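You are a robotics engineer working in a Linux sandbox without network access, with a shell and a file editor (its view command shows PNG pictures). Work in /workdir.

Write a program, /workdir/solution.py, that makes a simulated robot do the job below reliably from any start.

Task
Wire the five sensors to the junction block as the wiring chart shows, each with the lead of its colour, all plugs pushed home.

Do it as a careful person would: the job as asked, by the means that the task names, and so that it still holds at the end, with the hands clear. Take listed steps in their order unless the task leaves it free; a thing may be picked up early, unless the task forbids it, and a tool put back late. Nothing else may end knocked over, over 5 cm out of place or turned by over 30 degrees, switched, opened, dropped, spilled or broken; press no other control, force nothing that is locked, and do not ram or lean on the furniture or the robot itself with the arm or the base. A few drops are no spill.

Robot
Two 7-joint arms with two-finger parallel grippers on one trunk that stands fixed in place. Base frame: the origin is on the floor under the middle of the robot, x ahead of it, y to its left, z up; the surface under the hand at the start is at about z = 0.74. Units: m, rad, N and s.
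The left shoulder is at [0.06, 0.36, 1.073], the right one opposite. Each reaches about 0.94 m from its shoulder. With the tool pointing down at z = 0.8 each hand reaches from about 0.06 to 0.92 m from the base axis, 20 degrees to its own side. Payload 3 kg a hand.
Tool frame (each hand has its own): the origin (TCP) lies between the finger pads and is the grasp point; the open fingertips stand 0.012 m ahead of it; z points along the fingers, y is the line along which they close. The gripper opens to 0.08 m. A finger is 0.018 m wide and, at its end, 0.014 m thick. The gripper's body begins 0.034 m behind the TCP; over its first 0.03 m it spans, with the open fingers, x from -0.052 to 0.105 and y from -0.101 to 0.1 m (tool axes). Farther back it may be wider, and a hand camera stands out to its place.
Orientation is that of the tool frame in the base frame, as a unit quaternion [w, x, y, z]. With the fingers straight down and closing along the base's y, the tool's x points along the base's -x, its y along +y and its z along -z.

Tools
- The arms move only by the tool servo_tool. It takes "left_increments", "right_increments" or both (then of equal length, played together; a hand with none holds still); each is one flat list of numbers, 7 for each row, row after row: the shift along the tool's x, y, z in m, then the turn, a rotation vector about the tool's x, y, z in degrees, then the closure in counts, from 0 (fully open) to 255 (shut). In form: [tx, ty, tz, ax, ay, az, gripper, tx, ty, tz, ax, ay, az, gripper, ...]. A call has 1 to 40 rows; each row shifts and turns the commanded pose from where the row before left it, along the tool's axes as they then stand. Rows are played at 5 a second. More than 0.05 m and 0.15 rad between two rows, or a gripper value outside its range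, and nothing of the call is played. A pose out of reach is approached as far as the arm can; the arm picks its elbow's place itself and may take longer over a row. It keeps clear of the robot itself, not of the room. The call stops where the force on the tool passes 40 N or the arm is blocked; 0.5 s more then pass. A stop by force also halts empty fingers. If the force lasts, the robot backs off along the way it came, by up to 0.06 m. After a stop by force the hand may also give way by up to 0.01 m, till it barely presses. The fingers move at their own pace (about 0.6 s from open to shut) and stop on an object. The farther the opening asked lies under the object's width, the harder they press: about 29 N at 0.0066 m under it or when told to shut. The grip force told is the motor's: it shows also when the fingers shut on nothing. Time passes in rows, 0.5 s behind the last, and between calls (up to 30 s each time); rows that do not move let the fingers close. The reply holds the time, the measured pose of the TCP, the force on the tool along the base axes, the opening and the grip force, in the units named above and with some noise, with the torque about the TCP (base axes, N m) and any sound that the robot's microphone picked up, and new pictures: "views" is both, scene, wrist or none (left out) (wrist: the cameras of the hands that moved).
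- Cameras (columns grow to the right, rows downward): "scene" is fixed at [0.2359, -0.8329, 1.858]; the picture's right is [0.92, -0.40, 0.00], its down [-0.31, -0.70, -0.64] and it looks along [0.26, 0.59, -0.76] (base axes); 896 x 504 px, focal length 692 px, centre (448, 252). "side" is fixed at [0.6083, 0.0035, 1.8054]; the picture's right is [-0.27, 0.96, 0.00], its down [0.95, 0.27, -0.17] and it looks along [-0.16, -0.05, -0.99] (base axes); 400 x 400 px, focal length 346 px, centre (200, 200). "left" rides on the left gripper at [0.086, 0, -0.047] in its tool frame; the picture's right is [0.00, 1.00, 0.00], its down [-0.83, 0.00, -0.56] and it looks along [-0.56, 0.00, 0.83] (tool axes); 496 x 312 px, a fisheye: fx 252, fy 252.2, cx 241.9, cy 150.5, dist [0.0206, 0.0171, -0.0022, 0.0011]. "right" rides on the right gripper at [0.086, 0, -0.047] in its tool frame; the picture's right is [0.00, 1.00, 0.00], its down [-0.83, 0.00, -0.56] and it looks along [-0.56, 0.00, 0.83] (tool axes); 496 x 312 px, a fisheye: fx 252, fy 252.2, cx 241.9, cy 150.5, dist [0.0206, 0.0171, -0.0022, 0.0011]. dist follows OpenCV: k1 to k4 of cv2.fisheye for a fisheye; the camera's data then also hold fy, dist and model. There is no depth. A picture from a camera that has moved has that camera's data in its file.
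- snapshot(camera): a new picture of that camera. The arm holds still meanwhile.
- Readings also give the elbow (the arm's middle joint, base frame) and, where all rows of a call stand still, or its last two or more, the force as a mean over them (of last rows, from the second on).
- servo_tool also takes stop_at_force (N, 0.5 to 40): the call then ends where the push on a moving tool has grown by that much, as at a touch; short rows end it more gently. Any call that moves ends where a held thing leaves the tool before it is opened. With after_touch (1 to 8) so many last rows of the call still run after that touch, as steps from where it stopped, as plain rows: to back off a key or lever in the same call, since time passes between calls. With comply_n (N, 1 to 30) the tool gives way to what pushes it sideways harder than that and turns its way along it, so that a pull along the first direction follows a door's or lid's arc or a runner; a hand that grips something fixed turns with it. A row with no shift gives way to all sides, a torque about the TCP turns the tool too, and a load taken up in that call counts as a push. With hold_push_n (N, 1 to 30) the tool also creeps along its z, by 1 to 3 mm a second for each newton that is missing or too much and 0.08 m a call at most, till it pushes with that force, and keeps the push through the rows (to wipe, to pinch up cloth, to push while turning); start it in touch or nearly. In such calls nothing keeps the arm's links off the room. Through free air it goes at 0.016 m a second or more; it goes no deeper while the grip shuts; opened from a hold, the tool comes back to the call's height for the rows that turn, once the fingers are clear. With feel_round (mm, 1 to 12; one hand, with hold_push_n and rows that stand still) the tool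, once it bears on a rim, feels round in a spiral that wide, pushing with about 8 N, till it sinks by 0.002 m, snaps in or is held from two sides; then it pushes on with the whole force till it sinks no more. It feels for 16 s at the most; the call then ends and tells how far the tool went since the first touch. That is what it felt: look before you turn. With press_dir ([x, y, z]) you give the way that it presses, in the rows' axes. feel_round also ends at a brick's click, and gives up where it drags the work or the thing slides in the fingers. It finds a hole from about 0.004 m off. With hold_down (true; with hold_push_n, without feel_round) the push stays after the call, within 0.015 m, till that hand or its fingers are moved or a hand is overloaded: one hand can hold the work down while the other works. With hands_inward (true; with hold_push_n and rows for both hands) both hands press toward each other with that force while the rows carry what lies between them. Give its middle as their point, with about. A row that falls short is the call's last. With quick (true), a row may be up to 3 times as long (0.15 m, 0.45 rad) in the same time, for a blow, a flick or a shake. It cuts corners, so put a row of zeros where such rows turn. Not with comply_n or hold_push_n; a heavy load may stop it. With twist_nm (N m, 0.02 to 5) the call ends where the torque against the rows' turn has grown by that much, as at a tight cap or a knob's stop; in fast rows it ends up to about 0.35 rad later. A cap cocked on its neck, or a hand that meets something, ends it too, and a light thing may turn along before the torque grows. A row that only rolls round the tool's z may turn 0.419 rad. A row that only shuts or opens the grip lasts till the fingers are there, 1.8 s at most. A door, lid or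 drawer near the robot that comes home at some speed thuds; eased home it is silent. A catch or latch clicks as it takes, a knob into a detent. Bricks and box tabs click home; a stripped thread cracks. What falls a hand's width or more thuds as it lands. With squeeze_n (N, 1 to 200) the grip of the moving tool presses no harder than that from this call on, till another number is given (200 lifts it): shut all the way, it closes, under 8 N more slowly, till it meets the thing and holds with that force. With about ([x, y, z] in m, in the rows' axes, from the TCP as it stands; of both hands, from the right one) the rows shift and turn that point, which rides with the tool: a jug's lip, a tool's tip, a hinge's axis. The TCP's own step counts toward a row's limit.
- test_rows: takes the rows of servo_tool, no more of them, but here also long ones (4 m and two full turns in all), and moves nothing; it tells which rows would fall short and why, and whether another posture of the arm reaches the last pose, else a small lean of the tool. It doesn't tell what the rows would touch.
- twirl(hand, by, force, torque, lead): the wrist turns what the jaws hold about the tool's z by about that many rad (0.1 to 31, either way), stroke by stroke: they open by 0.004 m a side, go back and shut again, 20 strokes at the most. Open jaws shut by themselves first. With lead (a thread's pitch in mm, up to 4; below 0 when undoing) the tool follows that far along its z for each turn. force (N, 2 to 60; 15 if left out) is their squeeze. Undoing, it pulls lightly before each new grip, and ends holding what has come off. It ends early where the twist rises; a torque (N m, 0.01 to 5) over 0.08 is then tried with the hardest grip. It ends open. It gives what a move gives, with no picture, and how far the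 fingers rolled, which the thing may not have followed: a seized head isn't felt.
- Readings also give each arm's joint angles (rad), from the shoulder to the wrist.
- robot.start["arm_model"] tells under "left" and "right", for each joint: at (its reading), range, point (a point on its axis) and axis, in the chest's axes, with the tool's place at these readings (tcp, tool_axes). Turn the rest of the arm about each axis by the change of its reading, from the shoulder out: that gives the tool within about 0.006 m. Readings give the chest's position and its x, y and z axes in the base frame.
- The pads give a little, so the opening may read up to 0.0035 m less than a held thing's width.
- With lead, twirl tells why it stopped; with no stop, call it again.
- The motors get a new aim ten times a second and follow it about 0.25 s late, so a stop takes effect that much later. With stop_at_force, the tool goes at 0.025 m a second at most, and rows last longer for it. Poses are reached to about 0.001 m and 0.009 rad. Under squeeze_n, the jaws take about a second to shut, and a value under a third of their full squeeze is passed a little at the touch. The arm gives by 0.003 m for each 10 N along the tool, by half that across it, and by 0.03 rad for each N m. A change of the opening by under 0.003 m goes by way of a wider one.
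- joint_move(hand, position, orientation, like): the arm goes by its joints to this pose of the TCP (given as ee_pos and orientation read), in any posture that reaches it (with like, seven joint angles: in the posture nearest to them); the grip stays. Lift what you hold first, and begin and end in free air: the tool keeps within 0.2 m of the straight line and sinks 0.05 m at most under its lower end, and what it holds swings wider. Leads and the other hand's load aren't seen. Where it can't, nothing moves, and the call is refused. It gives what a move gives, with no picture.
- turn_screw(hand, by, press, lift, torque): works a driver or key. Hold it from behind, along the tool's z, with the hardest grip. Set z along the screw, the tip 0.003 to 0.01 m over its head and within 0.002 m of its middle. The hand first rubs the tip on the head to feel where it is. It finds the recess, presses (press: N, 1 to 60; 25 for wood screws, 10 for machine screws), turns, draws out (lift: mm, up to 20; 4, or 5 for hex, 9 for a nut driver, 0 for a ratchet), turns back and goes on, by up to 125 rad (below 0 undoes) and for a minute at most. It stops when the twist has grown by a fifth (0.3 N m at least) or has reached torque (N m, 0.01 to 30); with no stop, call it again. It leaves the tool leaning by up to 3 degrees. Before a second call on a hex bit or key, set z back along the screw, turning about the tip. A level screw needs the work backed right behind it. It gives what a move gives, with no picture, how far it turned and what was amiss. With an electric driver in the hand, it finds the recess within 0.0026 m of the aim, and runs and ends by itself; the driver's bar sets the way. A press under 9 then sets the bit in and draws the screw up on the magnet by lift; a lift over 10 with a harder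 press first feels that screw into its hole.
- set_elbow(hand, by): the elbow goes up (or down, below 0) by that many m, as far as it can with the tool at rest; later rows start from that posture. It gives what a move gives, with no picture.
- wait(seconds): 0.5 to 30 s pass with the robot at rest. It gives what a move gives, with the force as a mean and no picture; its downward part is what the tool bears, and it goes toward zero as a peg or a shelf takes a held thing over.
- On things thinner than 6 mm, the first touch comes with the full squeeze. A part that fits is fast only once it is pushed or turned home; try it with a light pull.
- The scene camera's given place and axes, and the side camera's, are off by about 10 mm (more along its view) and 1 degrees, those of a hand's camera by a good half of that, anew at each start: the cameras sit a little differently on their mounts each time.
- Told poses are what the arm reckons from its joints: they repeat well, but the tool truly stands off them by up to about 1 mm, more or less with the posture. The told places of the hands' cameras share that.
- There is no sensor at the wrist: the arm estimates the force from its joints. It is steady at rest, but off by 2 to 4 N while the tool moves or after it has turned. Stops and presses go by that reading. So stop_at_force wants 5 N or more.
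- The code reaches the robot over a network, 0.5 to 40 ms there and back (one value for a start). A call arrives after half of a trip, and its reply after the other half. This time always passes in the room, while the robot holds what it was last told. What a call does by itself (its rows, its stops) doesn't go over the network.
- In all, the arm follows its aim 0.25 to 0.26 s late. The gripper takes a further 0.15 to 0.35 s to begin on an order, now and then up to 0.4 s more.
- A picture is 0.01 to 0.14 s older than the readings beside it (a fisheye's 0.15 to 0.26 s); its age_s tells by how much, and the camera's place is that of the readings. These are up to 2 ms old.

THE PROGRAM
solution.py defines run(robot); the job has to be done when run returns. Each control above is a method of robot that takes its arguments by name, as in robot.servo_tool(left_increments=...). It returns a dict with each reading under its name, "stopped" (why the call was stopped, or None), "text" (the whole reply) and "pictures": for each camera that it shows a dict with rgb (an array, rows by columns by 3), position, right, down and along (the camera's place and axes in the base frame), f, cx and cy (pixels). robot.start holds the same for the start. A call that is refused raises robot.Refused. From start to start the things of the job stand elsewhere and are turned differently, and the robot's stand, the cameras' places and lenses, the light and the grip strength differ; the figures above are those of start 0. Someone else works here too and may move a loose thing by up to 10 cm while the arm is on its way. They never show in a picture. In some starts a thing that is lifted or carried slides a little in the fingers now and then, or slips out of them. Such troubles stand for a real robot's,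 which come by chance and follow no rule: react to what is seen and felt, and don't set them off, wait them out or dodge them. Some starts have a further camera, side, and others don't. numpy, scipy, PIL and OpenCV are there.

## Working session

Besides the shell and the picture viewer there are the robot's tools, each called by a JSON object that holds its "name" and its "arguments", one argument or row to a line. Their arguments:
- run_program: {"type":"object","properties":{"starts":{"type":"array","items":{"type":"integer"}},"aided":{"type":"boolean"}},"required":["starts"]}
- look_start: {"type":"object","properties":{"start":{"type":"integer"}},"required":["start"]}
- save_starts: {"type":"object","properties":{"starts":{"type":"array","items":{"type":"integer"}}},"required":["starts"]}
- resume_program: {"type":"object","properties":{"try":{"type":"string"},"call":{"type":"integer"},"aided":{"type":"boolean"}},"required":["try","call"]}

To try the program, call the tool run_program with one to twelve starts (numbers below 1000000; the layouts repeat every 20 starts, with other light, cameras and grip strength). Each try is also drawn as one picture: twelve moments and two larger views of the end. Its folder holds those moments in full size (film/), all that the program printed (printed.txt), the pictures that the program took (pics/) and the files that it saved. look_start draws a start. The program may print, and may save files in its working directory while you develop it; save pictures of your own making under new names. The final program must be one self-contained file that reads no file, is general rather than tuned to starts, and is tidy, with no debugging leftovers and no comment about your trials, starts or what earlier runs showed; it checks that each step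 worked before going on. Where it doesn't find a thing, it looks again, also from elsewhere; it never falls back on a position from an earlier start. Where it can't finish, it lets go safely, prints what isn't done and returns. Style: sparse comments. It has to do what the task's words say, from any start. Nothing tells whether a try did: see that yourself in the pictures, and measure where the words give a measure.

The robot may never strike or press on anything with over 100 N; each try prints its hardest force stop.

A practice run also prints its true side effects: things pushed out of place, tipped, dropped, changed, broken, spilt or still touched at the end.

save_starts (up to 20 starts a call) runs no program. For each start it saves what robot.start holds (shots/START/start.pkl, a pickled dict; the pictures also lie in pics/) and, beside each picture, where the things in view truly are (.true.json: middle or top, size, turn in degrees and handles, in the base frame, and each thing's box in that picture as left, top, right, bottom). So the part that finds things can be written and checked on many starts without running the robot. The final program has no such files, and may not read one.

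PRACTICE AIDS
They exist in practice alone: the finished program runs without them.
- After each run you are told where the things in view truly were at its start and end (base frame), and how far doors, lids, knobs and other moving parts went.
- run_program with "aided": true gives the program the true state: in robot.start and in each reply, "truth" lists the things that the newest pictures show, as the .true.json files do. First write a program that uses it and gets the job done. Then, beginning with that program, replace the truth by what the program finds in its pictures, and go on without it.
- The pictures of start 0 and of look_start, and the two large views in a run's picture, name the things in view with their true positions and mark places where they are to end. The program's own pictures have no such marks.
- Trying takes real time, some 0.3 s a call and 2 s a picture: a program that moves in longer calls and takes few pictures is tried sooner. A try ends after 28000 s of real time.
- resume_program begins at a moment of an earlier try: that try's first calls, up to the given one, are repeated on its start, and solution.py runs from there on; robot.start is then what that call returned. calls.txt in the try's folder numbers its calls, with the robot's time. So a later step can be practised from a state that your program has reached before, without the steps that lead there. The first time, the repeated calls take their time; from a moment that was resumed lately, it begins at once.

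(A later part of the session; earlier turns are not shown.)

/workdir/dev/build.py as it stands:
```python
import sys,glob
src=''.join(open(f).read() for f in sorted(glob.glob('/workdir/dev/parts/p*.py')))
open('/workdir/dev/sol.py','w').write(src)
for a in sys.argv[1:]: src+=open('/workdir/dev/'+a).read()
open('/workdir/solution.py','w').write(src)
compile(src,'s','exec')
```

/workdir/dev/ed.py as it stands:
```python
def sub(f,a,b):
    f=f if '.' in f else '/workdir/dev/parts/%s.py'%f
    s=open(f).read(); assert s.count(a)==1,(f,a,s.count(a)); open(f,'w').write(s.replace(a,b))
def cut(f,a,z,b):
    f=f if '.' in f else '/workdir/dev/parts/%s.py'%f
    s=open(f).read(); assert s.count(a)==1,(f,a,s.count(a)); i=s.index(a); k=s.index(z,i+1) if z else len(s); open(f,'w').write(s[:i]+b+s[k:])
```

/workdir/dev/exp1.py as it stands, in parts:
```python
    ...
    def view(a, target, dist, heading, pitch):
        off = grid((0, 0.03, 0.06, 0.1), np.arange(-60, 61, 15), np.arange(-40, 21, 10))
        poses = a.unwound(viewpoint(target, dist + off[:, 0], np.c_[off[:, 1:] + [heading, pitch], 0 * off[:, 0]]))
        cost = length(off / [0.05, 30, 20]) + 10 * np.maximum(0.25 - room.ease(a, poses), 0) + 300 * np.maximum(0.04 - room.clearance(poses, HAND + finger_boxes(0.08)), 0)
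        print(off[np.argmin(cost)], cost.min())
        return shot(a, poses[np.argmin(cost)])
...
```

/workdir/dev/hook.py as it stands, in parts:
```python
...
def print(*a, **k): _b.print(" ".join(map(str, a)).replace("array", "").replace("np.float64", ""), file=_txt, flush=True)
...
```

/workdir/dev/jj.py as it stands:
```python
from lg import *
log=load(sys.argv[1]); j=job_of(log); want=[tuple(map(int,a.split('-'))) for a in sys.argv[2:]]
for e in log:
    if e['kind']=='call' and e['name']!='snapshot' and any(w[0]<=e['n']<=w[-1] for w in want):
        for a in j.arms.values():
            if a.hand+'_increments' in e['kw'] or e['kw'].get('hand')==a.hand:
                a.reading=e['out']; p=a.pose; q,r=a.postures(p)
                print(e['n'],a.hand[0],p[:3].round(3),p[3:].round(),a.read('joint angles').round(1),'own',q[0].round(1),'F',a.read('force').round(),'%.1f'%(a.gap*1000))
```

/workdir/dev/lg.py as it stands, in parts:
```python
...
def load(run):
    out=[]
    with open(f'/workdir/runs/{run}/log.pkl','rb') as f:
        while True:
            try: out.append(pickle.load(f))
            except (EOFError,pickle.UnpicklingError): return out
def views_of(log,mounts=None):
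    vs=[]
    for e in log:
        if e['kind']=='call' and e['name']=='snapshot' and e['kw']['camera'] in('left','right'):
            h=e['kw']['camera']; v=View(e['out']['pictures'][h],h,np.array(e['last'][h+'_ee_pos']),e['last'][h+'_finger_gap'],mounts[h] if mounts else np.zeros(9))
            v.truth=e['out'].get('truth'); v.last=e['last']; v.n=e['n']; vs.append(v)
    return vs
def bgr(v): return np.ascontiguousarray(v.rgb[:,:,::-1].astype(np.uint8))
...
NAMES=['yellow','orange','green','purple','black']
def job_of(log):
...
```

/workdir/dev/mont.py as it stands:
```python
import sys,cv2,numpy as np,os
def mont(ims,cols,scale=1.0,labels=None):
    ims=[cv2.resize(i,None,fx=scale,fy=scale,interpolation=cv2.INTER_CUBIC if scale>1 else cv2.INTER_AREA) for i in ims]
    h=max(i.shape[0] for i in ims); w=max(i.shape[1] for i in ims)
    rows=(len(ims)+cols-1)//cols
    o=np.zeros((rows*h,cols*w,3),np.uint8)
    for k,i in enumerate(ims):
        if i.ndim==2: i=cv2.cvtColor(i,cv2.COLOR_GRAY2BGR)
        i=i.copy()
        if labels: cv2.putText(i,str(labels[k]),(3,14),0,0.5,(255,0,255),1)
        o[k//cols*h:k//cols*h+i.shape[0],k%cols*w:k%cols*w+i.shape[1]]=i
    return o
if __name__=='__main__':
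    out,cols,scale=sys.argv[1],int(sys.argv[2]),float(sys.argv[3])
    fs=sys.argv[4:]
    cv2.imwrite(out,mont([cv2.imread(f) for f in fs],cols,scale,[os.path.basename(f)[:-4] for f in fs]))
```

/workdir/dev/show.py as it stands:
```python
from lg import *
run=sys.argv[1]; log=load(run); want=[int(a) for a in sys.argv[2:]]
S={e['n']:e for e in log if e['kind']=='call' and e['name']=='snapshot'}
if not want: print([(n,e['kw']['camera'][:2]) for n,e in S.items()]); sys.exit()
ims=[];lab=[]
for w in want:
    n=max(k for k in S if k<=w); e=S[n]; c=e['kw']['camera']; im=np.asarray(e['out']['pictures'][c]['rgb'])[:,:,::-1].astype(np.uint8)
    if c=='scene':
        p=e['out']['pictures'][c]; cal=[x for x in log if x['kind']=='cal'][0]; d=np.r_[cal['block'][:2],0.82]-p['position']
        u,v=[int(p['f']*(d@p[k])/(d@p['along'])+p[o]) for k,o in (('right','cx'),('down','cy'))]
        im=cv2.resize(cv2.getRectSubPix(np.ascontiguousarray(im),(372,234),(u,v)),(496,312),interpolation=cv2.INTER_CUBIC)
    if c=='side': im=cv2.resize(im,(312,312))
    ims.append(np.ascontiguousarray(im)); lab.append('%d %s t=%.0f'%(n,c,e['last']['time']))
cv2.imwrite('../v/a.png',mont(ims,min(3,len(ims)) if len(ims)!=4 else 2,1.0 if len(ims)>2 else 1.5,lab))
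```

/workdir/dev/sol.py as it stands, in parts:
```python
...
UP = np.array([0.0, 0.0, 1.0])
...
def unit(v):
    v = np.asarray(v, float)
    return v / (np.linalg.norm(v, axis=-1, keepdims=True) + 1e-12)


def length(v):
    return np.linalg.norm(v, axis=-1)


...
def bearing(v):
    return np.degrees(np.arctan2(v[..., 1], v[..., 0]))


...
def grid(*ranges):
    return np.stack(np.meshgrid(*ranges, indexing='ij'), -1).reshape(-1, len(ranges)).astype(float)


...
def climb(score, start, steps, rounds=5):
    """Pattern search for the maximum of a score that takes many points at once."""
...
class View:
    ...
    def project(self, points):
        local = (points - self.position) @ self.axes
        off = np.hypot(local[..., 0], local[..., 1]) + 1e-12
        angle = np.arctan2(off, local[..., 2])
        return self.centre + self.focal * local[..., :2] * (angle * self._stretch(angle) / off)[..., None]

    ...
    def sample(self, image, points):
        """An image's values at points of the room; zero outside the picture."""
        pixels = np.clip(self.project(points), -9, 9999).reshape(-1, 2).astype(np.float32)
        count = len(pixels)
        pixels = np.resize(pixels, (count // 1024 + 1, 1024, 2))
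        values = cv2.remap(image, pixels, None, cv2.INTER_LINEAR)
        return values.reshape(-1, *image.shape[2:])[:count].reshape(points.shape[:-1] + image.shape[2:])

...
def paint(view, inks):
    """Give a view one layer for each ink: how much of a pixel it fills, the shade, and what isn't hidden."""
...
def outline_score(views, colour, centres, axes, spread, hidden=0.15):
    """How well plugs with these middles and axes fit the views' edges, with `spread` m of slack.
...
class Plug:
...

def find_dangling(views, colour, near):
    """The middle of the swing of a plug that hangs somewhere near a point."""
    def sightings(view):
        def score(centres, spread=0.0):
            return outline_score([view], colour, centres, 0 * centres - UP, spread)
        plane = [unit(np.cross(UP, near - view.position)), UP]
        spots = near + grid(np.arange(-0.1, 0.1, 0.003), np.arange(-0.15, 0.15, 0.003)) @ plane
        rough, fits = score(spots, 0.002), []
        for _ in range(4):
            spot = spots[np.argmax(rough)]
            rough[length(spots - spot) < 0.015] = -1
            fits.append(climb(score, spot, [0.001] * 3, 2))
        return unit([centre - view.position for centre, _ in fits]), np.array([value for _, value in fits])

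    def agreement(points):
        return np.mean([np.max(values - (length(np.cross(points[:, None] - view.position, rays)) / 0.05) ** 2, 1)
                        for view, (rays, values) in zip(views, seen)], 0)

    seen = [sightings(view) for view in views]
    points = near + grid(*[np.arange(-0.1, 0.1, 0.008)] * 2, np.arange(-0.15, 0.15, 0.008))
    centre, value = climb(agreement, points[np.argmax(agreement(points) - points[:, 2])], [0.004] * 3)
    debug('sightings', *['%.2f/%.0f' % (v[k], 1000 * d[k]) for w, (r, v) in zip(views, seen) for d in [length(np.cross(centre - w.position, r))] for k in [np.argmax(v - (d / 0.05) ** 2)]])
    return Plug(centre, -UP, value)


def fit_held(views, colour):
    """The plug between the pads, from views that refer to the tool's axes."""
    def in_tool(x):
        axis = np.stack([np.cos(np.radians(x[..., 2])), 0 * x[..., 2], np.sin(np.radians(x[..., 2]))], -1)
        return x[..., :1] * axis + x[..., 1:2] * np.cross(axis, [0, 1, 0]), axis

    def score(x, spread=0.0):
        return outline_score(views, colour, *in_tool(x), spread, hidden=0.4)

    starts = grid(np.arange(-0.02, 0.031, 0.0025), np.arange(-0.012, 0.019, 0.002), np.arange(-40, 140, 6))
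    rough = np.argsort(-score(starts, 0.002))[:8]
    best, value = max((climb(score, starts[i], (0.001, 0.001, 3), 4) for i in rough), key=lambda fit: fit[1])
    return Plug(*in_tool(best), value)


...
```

```bash
cd /workdir/dev; cat > o.py <<'EOF'
import sys,re,glob
def show(path,lo=0,hi=9999,full=False):
  out=[];n=0
  for l in open(path):
    l=re.sub(r' +',' ',l.strip()).replace('[ ','[').replace('([','[').replace('])',']').replace('. ',' ').replace('.]',']').replace('., ',' ').replace(', ',' ').replace("'",'').replace('False','F').replace('True','T').replace(' None','').replace(' ]',']').replace('np.','').replace('-0 ','0 ')
    m=re.match(r'\[?(\d+) t=\d+\]? (.*)',l)
    if m: n,l=int(m[1]),m[2]
    if not lo<=n<=hi or (not full and l.startswith(('order','closed','pushed','hover','sightings'))): continue
    v=[float(x) for x in re.findall(r'-?\d[\d.]*(?:e-?\d+)?',l)]
    if l.startswith('survey'): l='survey %.2f %.2f %.2f %.2f at %.2f %.2f'%tuple(v[:6])
    if l.startswith('== plugs'):
        l=re.sub(r' dip (-?\d+)[^)]*',r' \1',l[9:]).replace('[F F] ',''); out.append(f'\n{n} == {l}'); continue
    if l.startswith('grasps'): l=l[7:].split('|')[0].replace('cost ','').replace('along ','a').replace('gap ','g').replace('ang ','').replace('right','R').replace('left','L').strip()
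    if l.startswith('recheck'):
        if abs(v[0])+abs(v[1])<0.003 and v[3]>0.75: continue
        l='re %.0f %.0f %.0f %.2f'%(v[0]*1000,v[1]*1000,v[2],v[3])
    if l.startswith('held'):
        l='held %.2f a%.0f u%.0f t%.0f'%tuple(v[:4])+(' ERR%.0f'%max(map(abs,v[4:7])) if len(v)>7 and max(map(abs,v[4:7]))>1.5 else '')
    if l.startswith('SETBACK'): l='@%d'%n+(' '+l if full else '')
    if l.startswith('releasing') and not full: l='swap'+(' F%.0f'%max(map(abs,v)) if max(map(abs,v))>6 else '')
    l=re.sub(r'hand SHORT: row[^:]*:','SHORT',l).replace('(1 is at the shoulder)','').replace('; the commanded pose is now the measured one','').replace('heard: ','').replace('insertion left','ins L').replace('insertion right','ins R').replace('dangling','dang').replace('catching','c')
    for a,b in ((r'the lead has slipped','SLIP'),(r'lead .. to .. has moved','MOVED'),(r'lead .. to .. is out.*','OUT'),(r'the hand got no hold of lead.*','NOHOLD'),(r'the hand has missed.*','MISS'),(r'a plug of .* lies badly.*','BADHOLD'),(r'no plug of .* hangs.*','NOHANG'),(r'a plug .* did not go in','NOTIN'),(r'a move ended early.*','EARLY'),(r'stopped in row \d+ \((\w).*changed by as much.*',r'TOUCH\1'),(r'stopped in row \d+ \((\w).*passed its limit at (\d+).*',r'FORCE\1\2')): l=re.sub(a,b,l)
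    out.append(('\n%d '%n if l.startswith(('audit','dang')) else ' ; ')+l)
  print(path.split('/')[-2],''.join(out))
if __name__=='__main__':
  for p in sorted(glob.glob(f'/workdir/runs/{sys.argv[1]}/out.txt')): show(p,*map(int,sys.argv[2:]))
EOF
python3 o.py 015_start0
```

```text
015_start0  ; survey 0.09 0.55 0.96 0.98 at 0.51 -0.05
48 == purple (0.67 [-42 -167 7] 0) (0.67 [-82 -142 7] 0) ; L ready 2.0 a-7 g30 [58 0 44]
63 dang 0.24 off [-24 -36 149] err [5.3 -81.2 -138.2]
69 dang 0.39 off [12 -37 9] err [-8 -12.2 38.1] ; c [-27 -19 -47] ; MISS ; @75
82 dang 0.68 off [15 -17 -28] err [-0.5 -0.7 1.6] ; c [-14 -1 -8] ; held 0.58 a-9 u12 t51 ; ins R [250 -39] 0.0 ; thud ; stopped in row 4 (left hand): the held thing left the tool ; SLIP ; @96
106 dang 0.37 off [-7 28 99] err [-1.7 19.1 106.1] ; c ; MISS ; @112
119 dang 0.37 off [-8 27 103] err [-3 20.1 111.8] ; c ; MISS ; @125
132 dang 0.38 off [-8 26 103] err [-2.7 18.8 111.6] ; c ; MISS ; @138
145 dang 0.36 off [-8 26 100] err [-3 19.1 110.1] ; c ; MISS ; @151
158 dang 0.38 off [-8 27 102] err [-3 20.1 111.6] ; c ; MISS ; @164
171 dang 0.36 off [-6 27 98] err [-1 20.1 107.8] ; c ; MISS ; @177 ; TOUCHr
192 == black (0.71 [-121 195 6] 0) (0.57 [-66 180 9] -1) ; L CABLE 0.04 6.8 a0 g18 [248 0 25]
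206 dang 0.72 off [-9 8 -5] err [1.8 -1.2 3.2] ; c [-8 5 -15] ; swap
219 dang 0.42 off [8 8 32] err [21 0.3 43.3] ; c [7 16 -53] ; MISS ; @225
232 dang 0.38 off [-10 2 -17] err [1.5 -3.7 -2.2] ; c [5 -1 -6] ; held 0.63 a-16 u8 t46 ; ins R [245 -44] 0.0 ; snap ; held 0.41 a-8 u-4 t33 ; ins L [195 -57] 22.4 ; BADHOLD ; @258 ; ins R [245 -46] 0.0 ; pop ; swap
277 dang 0.47 off [-5 24 27] err [3.3 16.8 39.6] ; c [-12 13 -47] ; MISS ; @283
290 dang 0.57 off [-10 18 -5] err [-1 8.3 8.1] ; c [-9 5 -15] ; held 0.60 a-8 u9 t44 ; ins R [245 -46] 0.0 ; snap ; held 0.55 a-18 u6 t58 ; ins L [185 -32] 0.1 ; snap
331 == green (0.67 [211 192 6] 0) (0.67 [255 174 7] -1) ; L ready 0.0 a-7 g30 [245 0 44]
345 dang 0.59 off [23 4 -11] err [0.3 -1.2 3.1] ; c [-15 -2 -12] ; held 0.50 a-6 u9 t44 ; ins L [70 -46] 2.4 ; NOTIN ; @362 ; held 0.49 a-6 u9 t47 ; ins L [70 -43] 2.3 ; snap ; held 0.60 a-12 u14 t47 ; ins R [140 -43] 1.0 ; snap
400 == orange (0.69 [-86 80 6] 0) (0.67 [-129 110 6] 0) ; L ready 3.0 a-7 g30 [259 15 44]
414 dang 0.72 off [12 -15 -6] err [0 0.8 0.3] ; c [1 0 -9] ; held 0.51 a-7 u9 t45 ; ins L [105 -45] 0.1 ; thud | stopped in row 14 (left hand): the held thing left the tool ; SLIP ; @427
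437 dang 0.32 off [0 6 50] err [9 -27.4 49.3] ; c [14 5 -61] ; MISS ; @443
450 dang 0.27 off [2 20 20] err [12.5 5.3 23.1]
456 dang 0.33 off [-3 4 -8] err [8.8 -11.2 -4.9] ; c [1 2 -3] ; held 0.48 a-12 u-3 t23 ; ins L [70 -67] 23.1 ; BADHOLD ; @467 ; swap F7
477 dang 0.31 off [4 19 33] err [15 10.1 34.6] ; c [2 20 -42] ; MISS ; @483
490 dang 0.41 off [-8 11 -12] err [2 0.1 -2.4] ; c [-7 4 -5] ; held 0.53 a-7 u9 t44 ; ins L [105 -46] 0.1 ; snap ; held 0.47 a-10 u-1 t42 ; ins R [145 -48] 0.8 ; snap
531 == yellow (0.63 [102 -237 6] 0) (0.63 [57 -224 6] 0) ; R ready 0.0 a-7 g30 [74 0 44]
545 dang 0.55 off [19 -6 -13] err [-2.2 4.1 3.6] ; c [-15 1 -10] ; held 0.50 a-11 u13 t49 ; ins L [105 -41] 0.1 ; snap ; held 0.50 a-7 u9 t44 ; ins R [155 -46] 0.5 ; snap
599 audit y0+ 0.68 0.0 | y1+ 0.66 0.5 | o0+ 0.66 -0.5 | o1+ 0.71 -0.5 | g0+ 0.69 0.5 | g1+ 0.66 1.0 | p0- 0.11 9.5 | p1- 0.13 8.0 | b0+ 0.66 1.0 | b1+ 0.67 1.0 ; END [[T_ T_] [T_ T_] [T_ T_] [F F] [T_ T_]]
```

View /workdir/runs/015_start0/film.png

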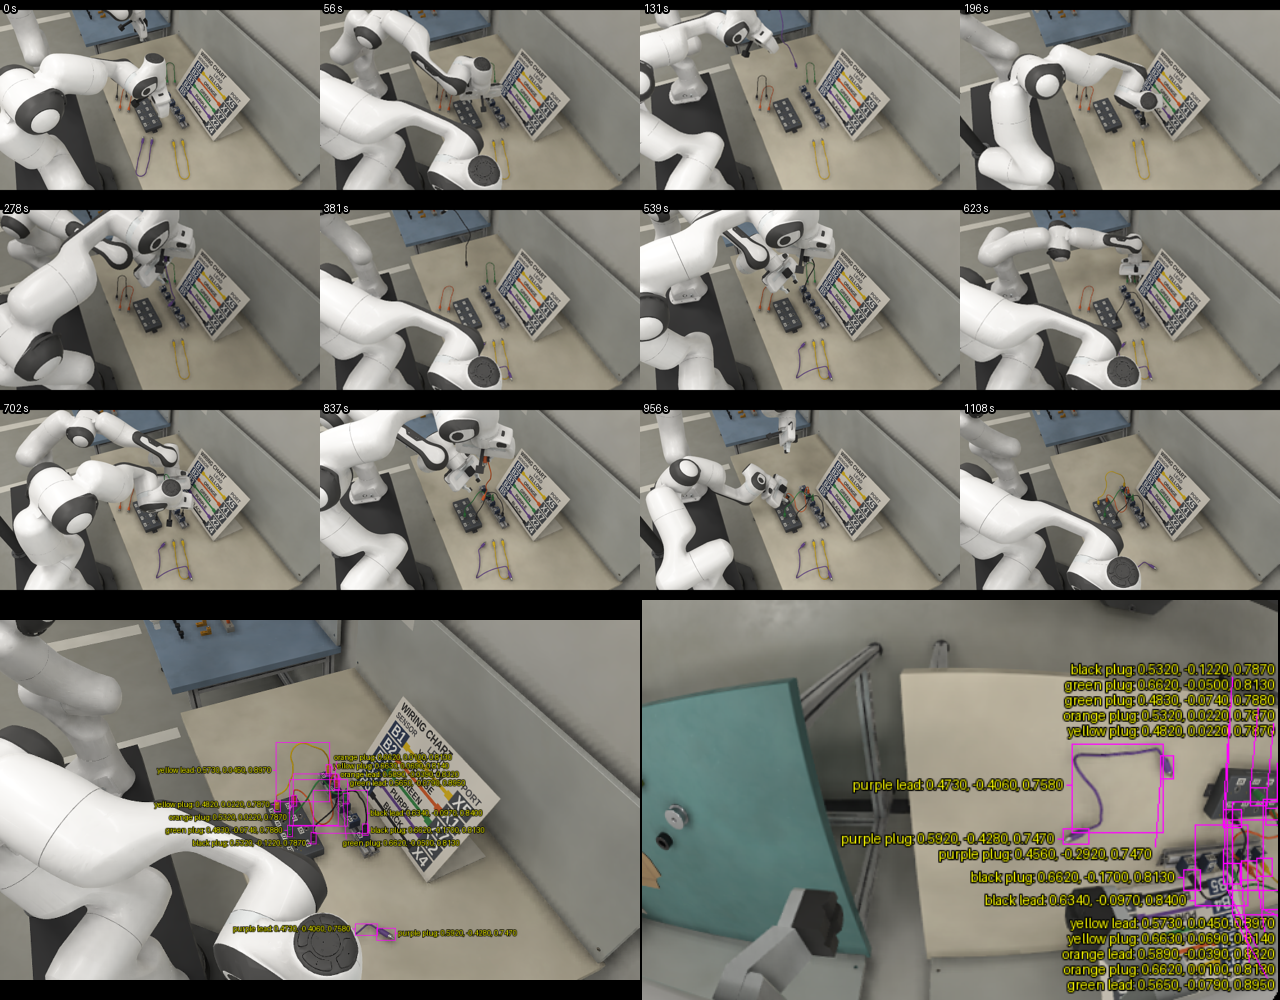

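```bash
cd /workdir/dev; cat > dg.py <<'EOF'
from lg import *
run=sys.argv[1]; log=load(run); j=job_of(log); V=views_of(log,j.mounts); ims=[];lab=[]
for e in log:
    if e['kind']=='dangling':
        vs=[v for v in V if v.n<=e['n']][-4:]
        T=[min((np.array(x['centre']) for x in (v.truth or []) if x['name']==NAMES[e['colour']]+' plug'),key=lambda c:c[2],default=np.zeros(3)) for v in vs]
        tl=[[x.get('tilt') for x in (v.truth or []) if x['name']==NAMES[e['colour']]+' plug' and x['centre'][2]<1.2] for v in vs]
        if len(sys.argv)==2: print(e['n'],NAMES[e['colour']][0],'%.2f'%e['score'],*[((t-e['near'])*1000).round().astype(int) for t in T],tl)
        if str(e['n']) in sys.argv[2:]:
            for v in vs:
                im=bgr(v); c=v.project(e['centre']); cv2.circle(im,tuple(c.round().astype(int)),9,(255,0,255),1)
                ims.append(np.ascontiguousarray(im[::-1,::-1][:,110:390])); lab.append('%d t=%.1f'%(v.n,v.last['time']))
if ims: cv2.imwrite('../v/a.png',mont(ims,4,1.0,lab))
EOF
python3 dg.py 015_start0; python3 dg.py 015_start0 63 106 219; grep sightings ../runs/015_start0/out.txt | head -20
```

```text
63 p 0.24 [-31 -25 -30] [ 56 -43 -21] [ 44 -28 -25] [ -5  20 -30] [[5], [10], [8], [11]]
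69 p 0.39 [ 21  20 -29] [  3 -30 -30] [ 12 -33 -29] [ 19 -25 -29] [[11], [2], [3], [5]]
82 p 0.68 [ 15 -16 -30] [ 15 -16 -30] [ 15 -16 -30] [ 15 -16 -30] [[5], [5], [5], [5]]
106 p 0.37 [-5  9 -7] [-6  9 -7] [-6  9 -7] [-6  9 -7] [[31], [31], [31], [31]]
119 p 0.37 [-6  8 -9] [-6  7 -9] [-6  7 -9] [-6  7 -9] [[31], [31], [31], [31]]
132 p 0.38 [-6  8 -9] [-6  8 -9] [-6  8 -9] [-6  8 -9] [[31], [31], [31], [31]]
145 p 0.36 [ -6   7 -10] [ -6   7 -10] [ -6   7 -10] [ -6   7 -10] [[31], [31], [31], [31]]
158 p 0.38 [ -6   7 -10] [ -6   7 -10] [ -6   7 -10] [ -6   7 -10] [[31], [31], [31], [31]]
171 p 0.36 [ -6   7 -10] [ -6   7 -10] [ -6   7 -10] [ -6   7 -10] [[31], [31], [31], [31]]
206 b 0.72 [-13   4  -8] [-3 13 -8] [-6  9 -8] [-11   9  -8] [[3], [5], [4], [4]]
219 b 0.42 [ -9   7 -11] [-13   8 -11] [-13   8 -11] [-13   8 -11] [[27], [28], [28], [28]]
232 b 0.38 [-12   6 -15] [-12   6 -15] [-12   6 -15] [-12   6 -15] [[25], [25], [25], [25]]
277 b 0.47 [ -9   8 -13] [ -9   8 -13] [ -9   8 -13] [ -9   8 -13] [[17], [17], [17], [17]]
290 b 0.57 [ -9  10 -13] [ -9  10 -13] [ -9  10 -13] [ -9  10 -13] [[15], [15], [15], [15]]
345 g 0.59 [ 22   5 -14] [ 22   5 -14] [ 22   5 -14] [ 22   5 -14] [[4], [4], [4], [4]]
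414 o 0.72 [ 12 -16  -7] [ 12 -16  -7] [ 12 -16  -7] [ 12 -16  -7] [[3], [3], [3], [3]]
437 o 0.32 [-27  11  -3] [-23  11  -3] [-25  -3  -4] [-10  34   1] [[38], [37], [39], [34]]
450 o 0.27 [-11  14  -3] [-11  14  -3] [-11  15  -3] [-11  15  -3] [[34], [34], [34], [34]]
456 o 0.33 [-12  15  -3] [-12  15  -3] [-12  15  -3] [-12  15  -3] [[35], [34], [34], [34]]
477 o 0.31 [-12   9  -2] [-12   9  -2] [-12   9  -2] [-12   9  -2] [[33], [33], [33], [33]]
490 o 0.41 [-10  11 -10] [-10  11 -10] [-10  11 -10] [-10  11 -10] [[17], [17], [17], [17]]
545 y 0.55 [ 33 -10 -15] [  6  -4 -17] [ 21 -10 -17] [ 21 -10 -17] [[5], [5], [5], [5]]
63 t=134 sightings 0.22/12 0.33/11 0.32/13 0.28/9
69 t=140 sightings 0.59/18 0.46/15 0.36/8 0.61/23
82 t=160 sightings 0.66/1 0.63/0 0.72/1 0.72/0
106 t=211 sightings 0.42/0 0.42/1 0.32/6 0.33/5
119 t=230 sightings 0.42/1 0.41/1 0.34/1 0.34/2
132 t=249 sightings 0.41/1 0.41/1 0.34/1 0.35/1
145 t=268 sightings 0.42/2 0.40/6 0.32/3 0.32/2
158 t=288 sightings 0.41/1 0.40/1 0.34/1 0.35/0
171 t=307 sightings 0.41/1 0.41/2 0.32/7 0.35/4
206 t=391 sightings 0.68/12 0.76/11 0.71/7 0.85/6
219 t=418 sightings 0.46/2 0.47/2 0.38/2 0.38/2
232 t=438 sightings 0.50/7 0.48/7 0.31/7 0.31/7
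277 t=524 sightings 0.47/19 0.48/20 0.76/19 0.76/19
290 t=544 sightings 0.36/1 0.38/1 0.77/0 0.76/0
345 t=644 sightings 0.49/0 0.52/0 0.69/0 0.64/0
414 t=778 sightings 0.72/0 0.72/0 0.70/0 0.71/0
437 t=823 sightings 0.31/3 0.33/4 0.33/8 0.34/6
450 t=843 sightings 0.31/12 0.31/11 0.35/11 0.34/12
456 t=849 sightings 0.39/13 0.39/12 0.39/12 0.41/13
477 t=886 sightings 0.32/3 0.31/3 0.33/4 0.33/3
```

View /workdir/v/a.png

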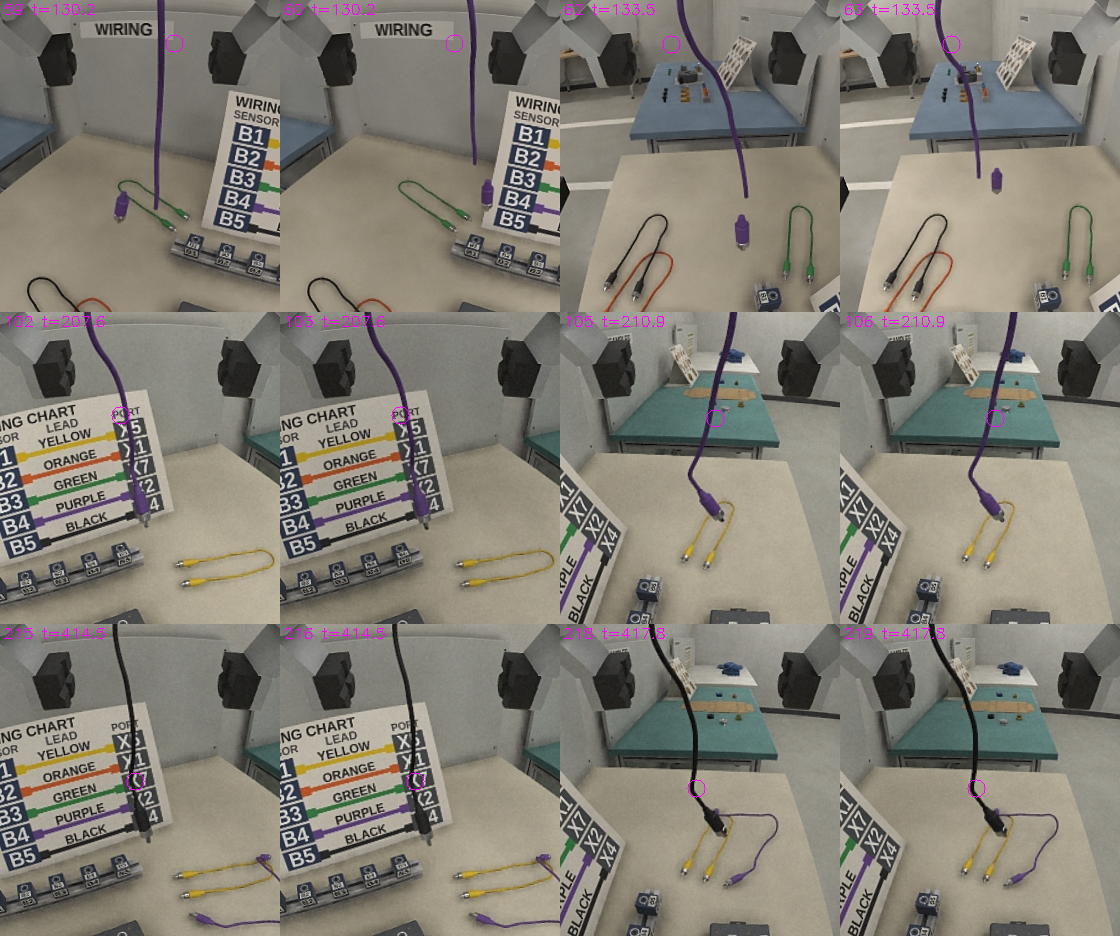

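```bash
cd /workdir/dev; grep -l "left the tool" ../runs/*/out.txt; grep -h -A3 "left the tool" ../runs/*/out.txt | cut -c1-220; sed -i 's/a.reading=e\[.out.\]/a.reading=e["out"]/' jj.py; python3 jj.py 015_start0 86-96 418-427 | cut -c1-150; python3 show.py 015_start0 89 90 93 94 420 421 424 425 256
```

```text
../runs/008_start0/out.txt
../runs/015_start0/out.txt
   [239 t=415] stopped in row 2 (right hand): the held thing left the tool; the commanded pose is now the measured one
a move of the right arm ended early: stopped in row 2 (right hand): the held thing left the tool; the commanded pose is now the measured one
239 t=415 SETBACK yellow [  55. -221.    7.] [ 101. -236.    7.] hands (([ 102., -242.,   58.]), (0.0)) (([-90., 499., 342.]), (80.1))
242 t=417 order ['B1 to X5'] 0.04000000000000001
248 t=425 == plugs yellow [False, False] ('0.40', ([ 101., -236.,    6.]), 'dip 0', ([-0.4,  0.5, -0.7])) ('0.40', ([  55., -221.,    6.]), 'dip 0', ([ 0. , -0.1, -0.7]))
--
   [95 t=184] stopped in row 4 (left hand): the held thing left the tool; the commanded pose is now the measured one
the lead has slipped
96 t=186 SETBACK purple [107.  36.  12.] [ 143. -100.  168.] hands (([ 139., -112.,  178.]), (12.7)) (([ 70.,  87., 220.]), (26.0))
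106 t=211 sightings 0.42/0 0.42/1 0.32/6 0.33/5
--
   [426 t=801] heard: thud | stopped in row 14 (left hand): the held thing left the tool; the commanded pose is now the measured one
the lead has slipped
427 t=802 SETBACK orange [81. 98. 12.] [ 68. -91. 210.] hands (([ 71., -86., 219.]), (13.0)) (([136., 121., 189.]), (26.0))
437 t=823 sightings 0.31/3 0.33/4 0.33/8 0.34/6
86 r [0.579 0.109 0.969] [235. -46.   0.] [-1.6 -0.6  2.3  1.9  1.8  0.4 -1.6] own [ 0.2  0.5  0.6  2.1  0.5 -0.2 -0.8] F [ 1.  2. -0.] 12.7
87 r [ 0.514 -0.111  0.997] [195. -10. -32.] [-1.7  0.1  2.1  2.4  0.8  0.6 -0.4] own [ 0.3 -0.1  0.1  2.4  0.9  0.7 -0.5] F [ 0. -3.  1.] 12.5
87 l [ 0.58  -0.01   1.067] [180.  18.  45.] [-0.7  0.9  1.4  1.9 -0.1  1.   0.5] own [ 0.3  0.3  0.1  1.8  0.9  1.2 -0.1] F [-0.  2.  2.] 12.5
88 r [ 0.514 -0.111  0.997] [195. -10. -32.] [-1.7  0.1  2.1  2.4  0.7  0.6 -0.4] own [ 0.3 -0.1  0.1  2.4  0.9  0.7 -0.5] F [ 0. -3.  1.] 12.5
91 r [ 0.513 -0.11   0.998] [162. -10. -24.] [-2.   0.1  2.5  2.6  0.2  0.3  0.6] own [ 0.5 -0.1  0.   2.6  0.5  0.3  0.4] F [ 0. -1.  2.] 12.5
94 r [ 0.641 -0.17   0.934] [250. -39.   0.] [-2.2 -0.4  2.4  2.1  1.4  0.8 -2. ] own [ 0.   0.3  0.2  2.2  1.1  0.6 -1.9] F [ 1. -1. -1.] 12.7
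94 l [0.577 0.037 0.96 ] [120. -25.   1.] [-0.7  0.6  1.2  2.2 -0.8  0.4 -0. ] own [ 0.4  0.2  0.1  2.2  0.5  0.4 -1. ] F [ 2. -0.  1.] 12.5
95 r [ 0.646 -0.16   0.918] [250. -39.   0.] [-2.2 -0.5  2.4  2.1  1.4  0.8 -2. ] own [ 0.   0.3  0.2  2.1  1.1  0.5 -1.9] F [ 2. -1. -0.] 12.7
96 l [0.578 0.037 0.961] [120. -25.   1.] [-0.7  0.6  1.2  2.2 -0.8  0.5 -0. ] own [ 0.4  0.2  0.1  2.2  0.5  0.4 -1. ] F [2. 1. 0.] 26.0
418 r [0.575 0.111 0.993] [235. -46.  -0.] [ 0.2  0.4  0.6  2.1  0.2 -0.1 -0.6] own [ 0.2  0.4  0.6  2.1  0.6 -0.1 -0.9] F [ 6. -0. -2.] 13.0
419 r [ 0.58  -0.09   1.065] [180.  17. -45.] [-1.9 -0.4  2.   1.9  1.2  1.6 -0.4] own [ 0.1  0.2  0.1  1.9  0.8  1.3 -0.2] F [ 7. -0. -0.] 13.0
419 l [0.513 0.01  0.999] [164. -11.  32.] [ 1.4  0.1 -0.9  2.3  1.   0.6 -0.4] own [ 0.5  0.1  0.1  2.3  0.9  0.6 -0.3] F [ 3.  1. -4.] 12.7
420 l [0.512 0.01  0.998] [164. -11.  32.] [ 1.4  0.1 -0.8  2.3  1.   0.6 -0.4] own [ 0.5  0.1  0.1  2.3  0.9  0.6 -0.3] F [ 3.  1. -4.] 12.7
423 l [0.512 0.01  0.999] [198. -10.  24.] [ 1.6  0.1 -0.9  2.4  0.4  0.3  0.7] own [0.6 0.  0.  2.4 0.3 0.3 0.8] F [ 3. -0. -4.] 12.7
426 r [ 0.578 -0.136  0.96 ] [239. -25.  -1.] [-1.5 -0.3  1.9  2.3  1.1  0.7 -1.5] own [ 0.3  0.1  0.1  2.3  0.7  0.4 -1.2] F [ 7. -0. -3.] 13.0
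426 l [0.644 0.071 0.93 ] [106. -45.   1.] [ 0.9  0.5 -0.6  2.   1.5  0.8 -2. ] own [ 0.1  0.4  0.3  2.   1.2  0.5 -1.9] F [ 5. -1. -7.] 0.0
427 l [0.643 0.071 0.93 ] [106. -45.   1.] [ 0.9  0.5 -0.6  2.   1.5  0.8 -2. ] own [ 0.1  0.4  0.3  2.   1.2  0.5 -1.9] F [ 5. -0. -7.] 26.0
```

View /workdir/v/a.png

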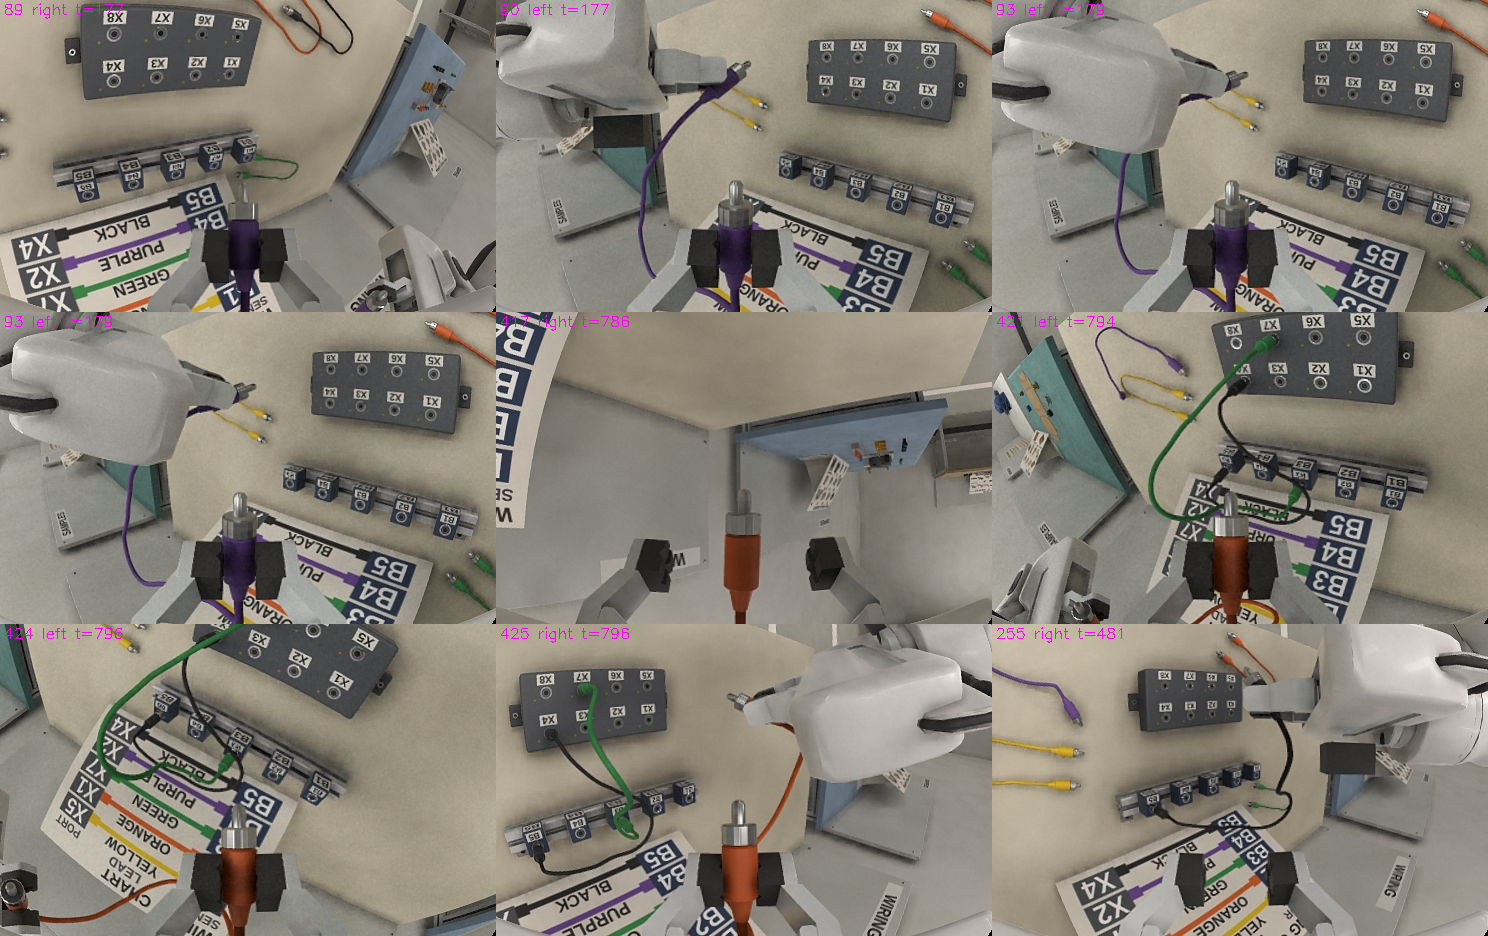

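```bash
cd /workdir/dev; cat > e.py <<'EOF'
from ed import *
cut('p3','def find_dangling','def fit_held','''def hanging_in(view, colour, near):
    """What in one view looks most like a plug at the end of a cable that hangs near a point."""
    aside = unit(np.cross(UP, near - view.position))
    frame = np.array([aside, UP, unit(near - view.position)])

    def placed(x):
        return near + x[..., :3] @ frame, unit(x[..., 3:] @ [aside, np.cross(UP, aside)] - UP)

    def score(x, spread=0.0):
        centres, axes = placed(x)
        beyond = centres[:, None] + grid((0.03, 0.036, 0.042), (-0.003, 0.003)) @ np.stack([axes, 0 * axes + aside], 1)
        return (outline_score([view], colour, centres, axes, spread) - 0.1 * length(x[:, 3:]) ** 2
                - 0.25 * view.sample(view.layers[colour], beyond)[..., 0].mean(1))

    starts = grid(np.arange(-0.1, 0.1, 0.004), np.arange(-0.12, 0.15, 0.004), [0], np.arange(-3, 4) * 0.27, [0])
    rough, plugs = score(starts, 0.0025), []
    for _ in range(4):
        start = starts[np.argmax(rough)]
        rough[length((starts - start)[:, :2]) < 0.015] = -1
        best, value = climb(score, start, (0.001, 0.001, 0.008, 0.1, 0.2), 3)
        plugs.append(Plug(*placed(best), value))
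    return plugs


def find_dangling(views, colour, near):
    """A plug that hangs near a point, at the middle of its swing; and how wide that swing is."""
    eyes = np.array([view.position for view in views])
    fits = []
    for plugs in itertools.product(*(hanging_in(view, colour, near) for view in views)):
        rays, axes = unit([plug.centre for plug in plugs] - eyes), np.array([plug.axis for plug in plugs])
        across = np.eye(3) - rays[:, :, None] * rays[:, None]
        centre = np.linalg.solve(across.sum(0), np.einsum('nij,nj->i', across, eyes))
        misses = length(np.cross(centre - eyes, rays))
        normals = unit(np.cross(rays, axes))
        axis = unit(np.linalg.solve(normals.T @ normals + 0.05 * np.eye(3), axes.mean(0)))
        value = np.mean([plug.score for plug in plugs] - (misses / 0.06) ** 2) - length((centre - near) / 0.25) ** 4
        fits.append((Plug(centre, axis, value), misses.max()))
    return max(fits, key=lambda fit: fit[0].score)


''')
EOF
python3 e.py; python3 build.py hook.py dbg.py; cat > t5.py <<'EOF'
from lg import *
import time
for run in sys.argv[1:]:
  log=load(run); j=job_of(log); V=views_of(log,j.mounts)
  for e in log:
    if e['kind']=='dangling':
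        vs=[paint(v,j.inks) for v in V if v.n<=e['n'] and v.n>e['n']-6][-4:]
        X=[min((x for x in (v.truth or []) if x['name']==NAMES[e['colour']]+' plug'),key=lambda x:x['centre'][2],default=dict(centre=[0,0,0],tilt=-1)) for v in vs]
        T=np.array([x['centre'] for x in X]); t0=time.time()
        p,sw=find_dangling(vs,e['colour'],e['near'])
        print(e['n'],NAMES[e['colour']][0],'%.2f'%p.score,((p.centre-T.mean(0))*1000).round(),'swing %.0f/%.0f'%(sw*1000,length(T-T.mean(0)).max()*1000),'tilt %.0f/%.0f at %.0f'%(np.degrees(np.arccos(-p.axis[2])),X[-1]['tilt'],bearing(p.axis)),'%.1fs'%(time.time()-t0))
        for v in vs: v.layers=[]
EOF
python3 t5.py 015_start0
```

```text
63 p 0.13 [-24. -11.  91.] swing 38/48 tilt 13/11 at 46 2.4s
69 p 0.49 [ -5. -11.  27.] swing 27/38 tilt 8/5 at 32 1.9s
82 p 0.73 [-0. -0.  1.] swing 1/0 tilt 3/5 at 59 2.1s
106 p 0.75 [-0.  0.  1.] swing 1/1 tilt 31/31 at -176 2.4s
119 p 0.77 [0. 0. 1.] swing 0/1 tilt 31/31 at -177 2.5s
132 p 0.76 [ 0. -0. -0.] swing 0/0 tilt 32/31 at -177 3.0s
145 p 0.77 [1. 0. 1.] swing 0/0 tilt 31/31 at -178 2.7s
158 p 0.77 [0. 1. 0.] swing 0/0 tilt 31/31 at -177 2.2s
171 p 0.76 [0. 0. 0.] swing 0/0 tilt 31/31 at -177 1.9s
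206 b 0.81 [-1. -0.  2.] swing 12/7 tilt 4/4 at 80 2.3s
219 b 0.72 [0. 1. 2.] swing 2/3 tilt 26/28 at -166 2.6s
232 b 0.76 [ 1. -0.  1.] swing 0/0 tilt 24/25 at -167 2.5s
277 b 0.75 [1. 0. 1.] swing 0/0 tilt 17/17 at -84 2.4s
290 b 0.74 [0. 1. 2.] swing 0/0 tilt 14/15 at -80 2.2s
345 g 0.75 [ 0. -1.  1.] swing 0/0 tilt 4/4 at 108 2.4s
414 o 0.75 [-0.  1.  0.] swing 0/0 tilt 4/3 at -157 2.3s
437 o 0.62 [ 1. -1.  1.] swing 18/24 tilt 35/34 at -151 2.3s
450 o 0.74 [ 0. -0. -1.] swing 1/1 tilt 35/34 at -161 2.5s
456 o 0.70 [ 0. -0. -1.] swing 0/0 tilt 33/34 at -159 2.3s
477 o 0.73 [ 1.  0. -0.] swing 0/0 tilt 33/33 at -147 2.4s
490 o 0.76 [ 0.  0. -0.] swing 0/0 tilt 16/17 at -143 2.2s
545 y 0.63 [-1.  3.  6.] swing 18/15 tilt 12/5 at -83 2.0s
```

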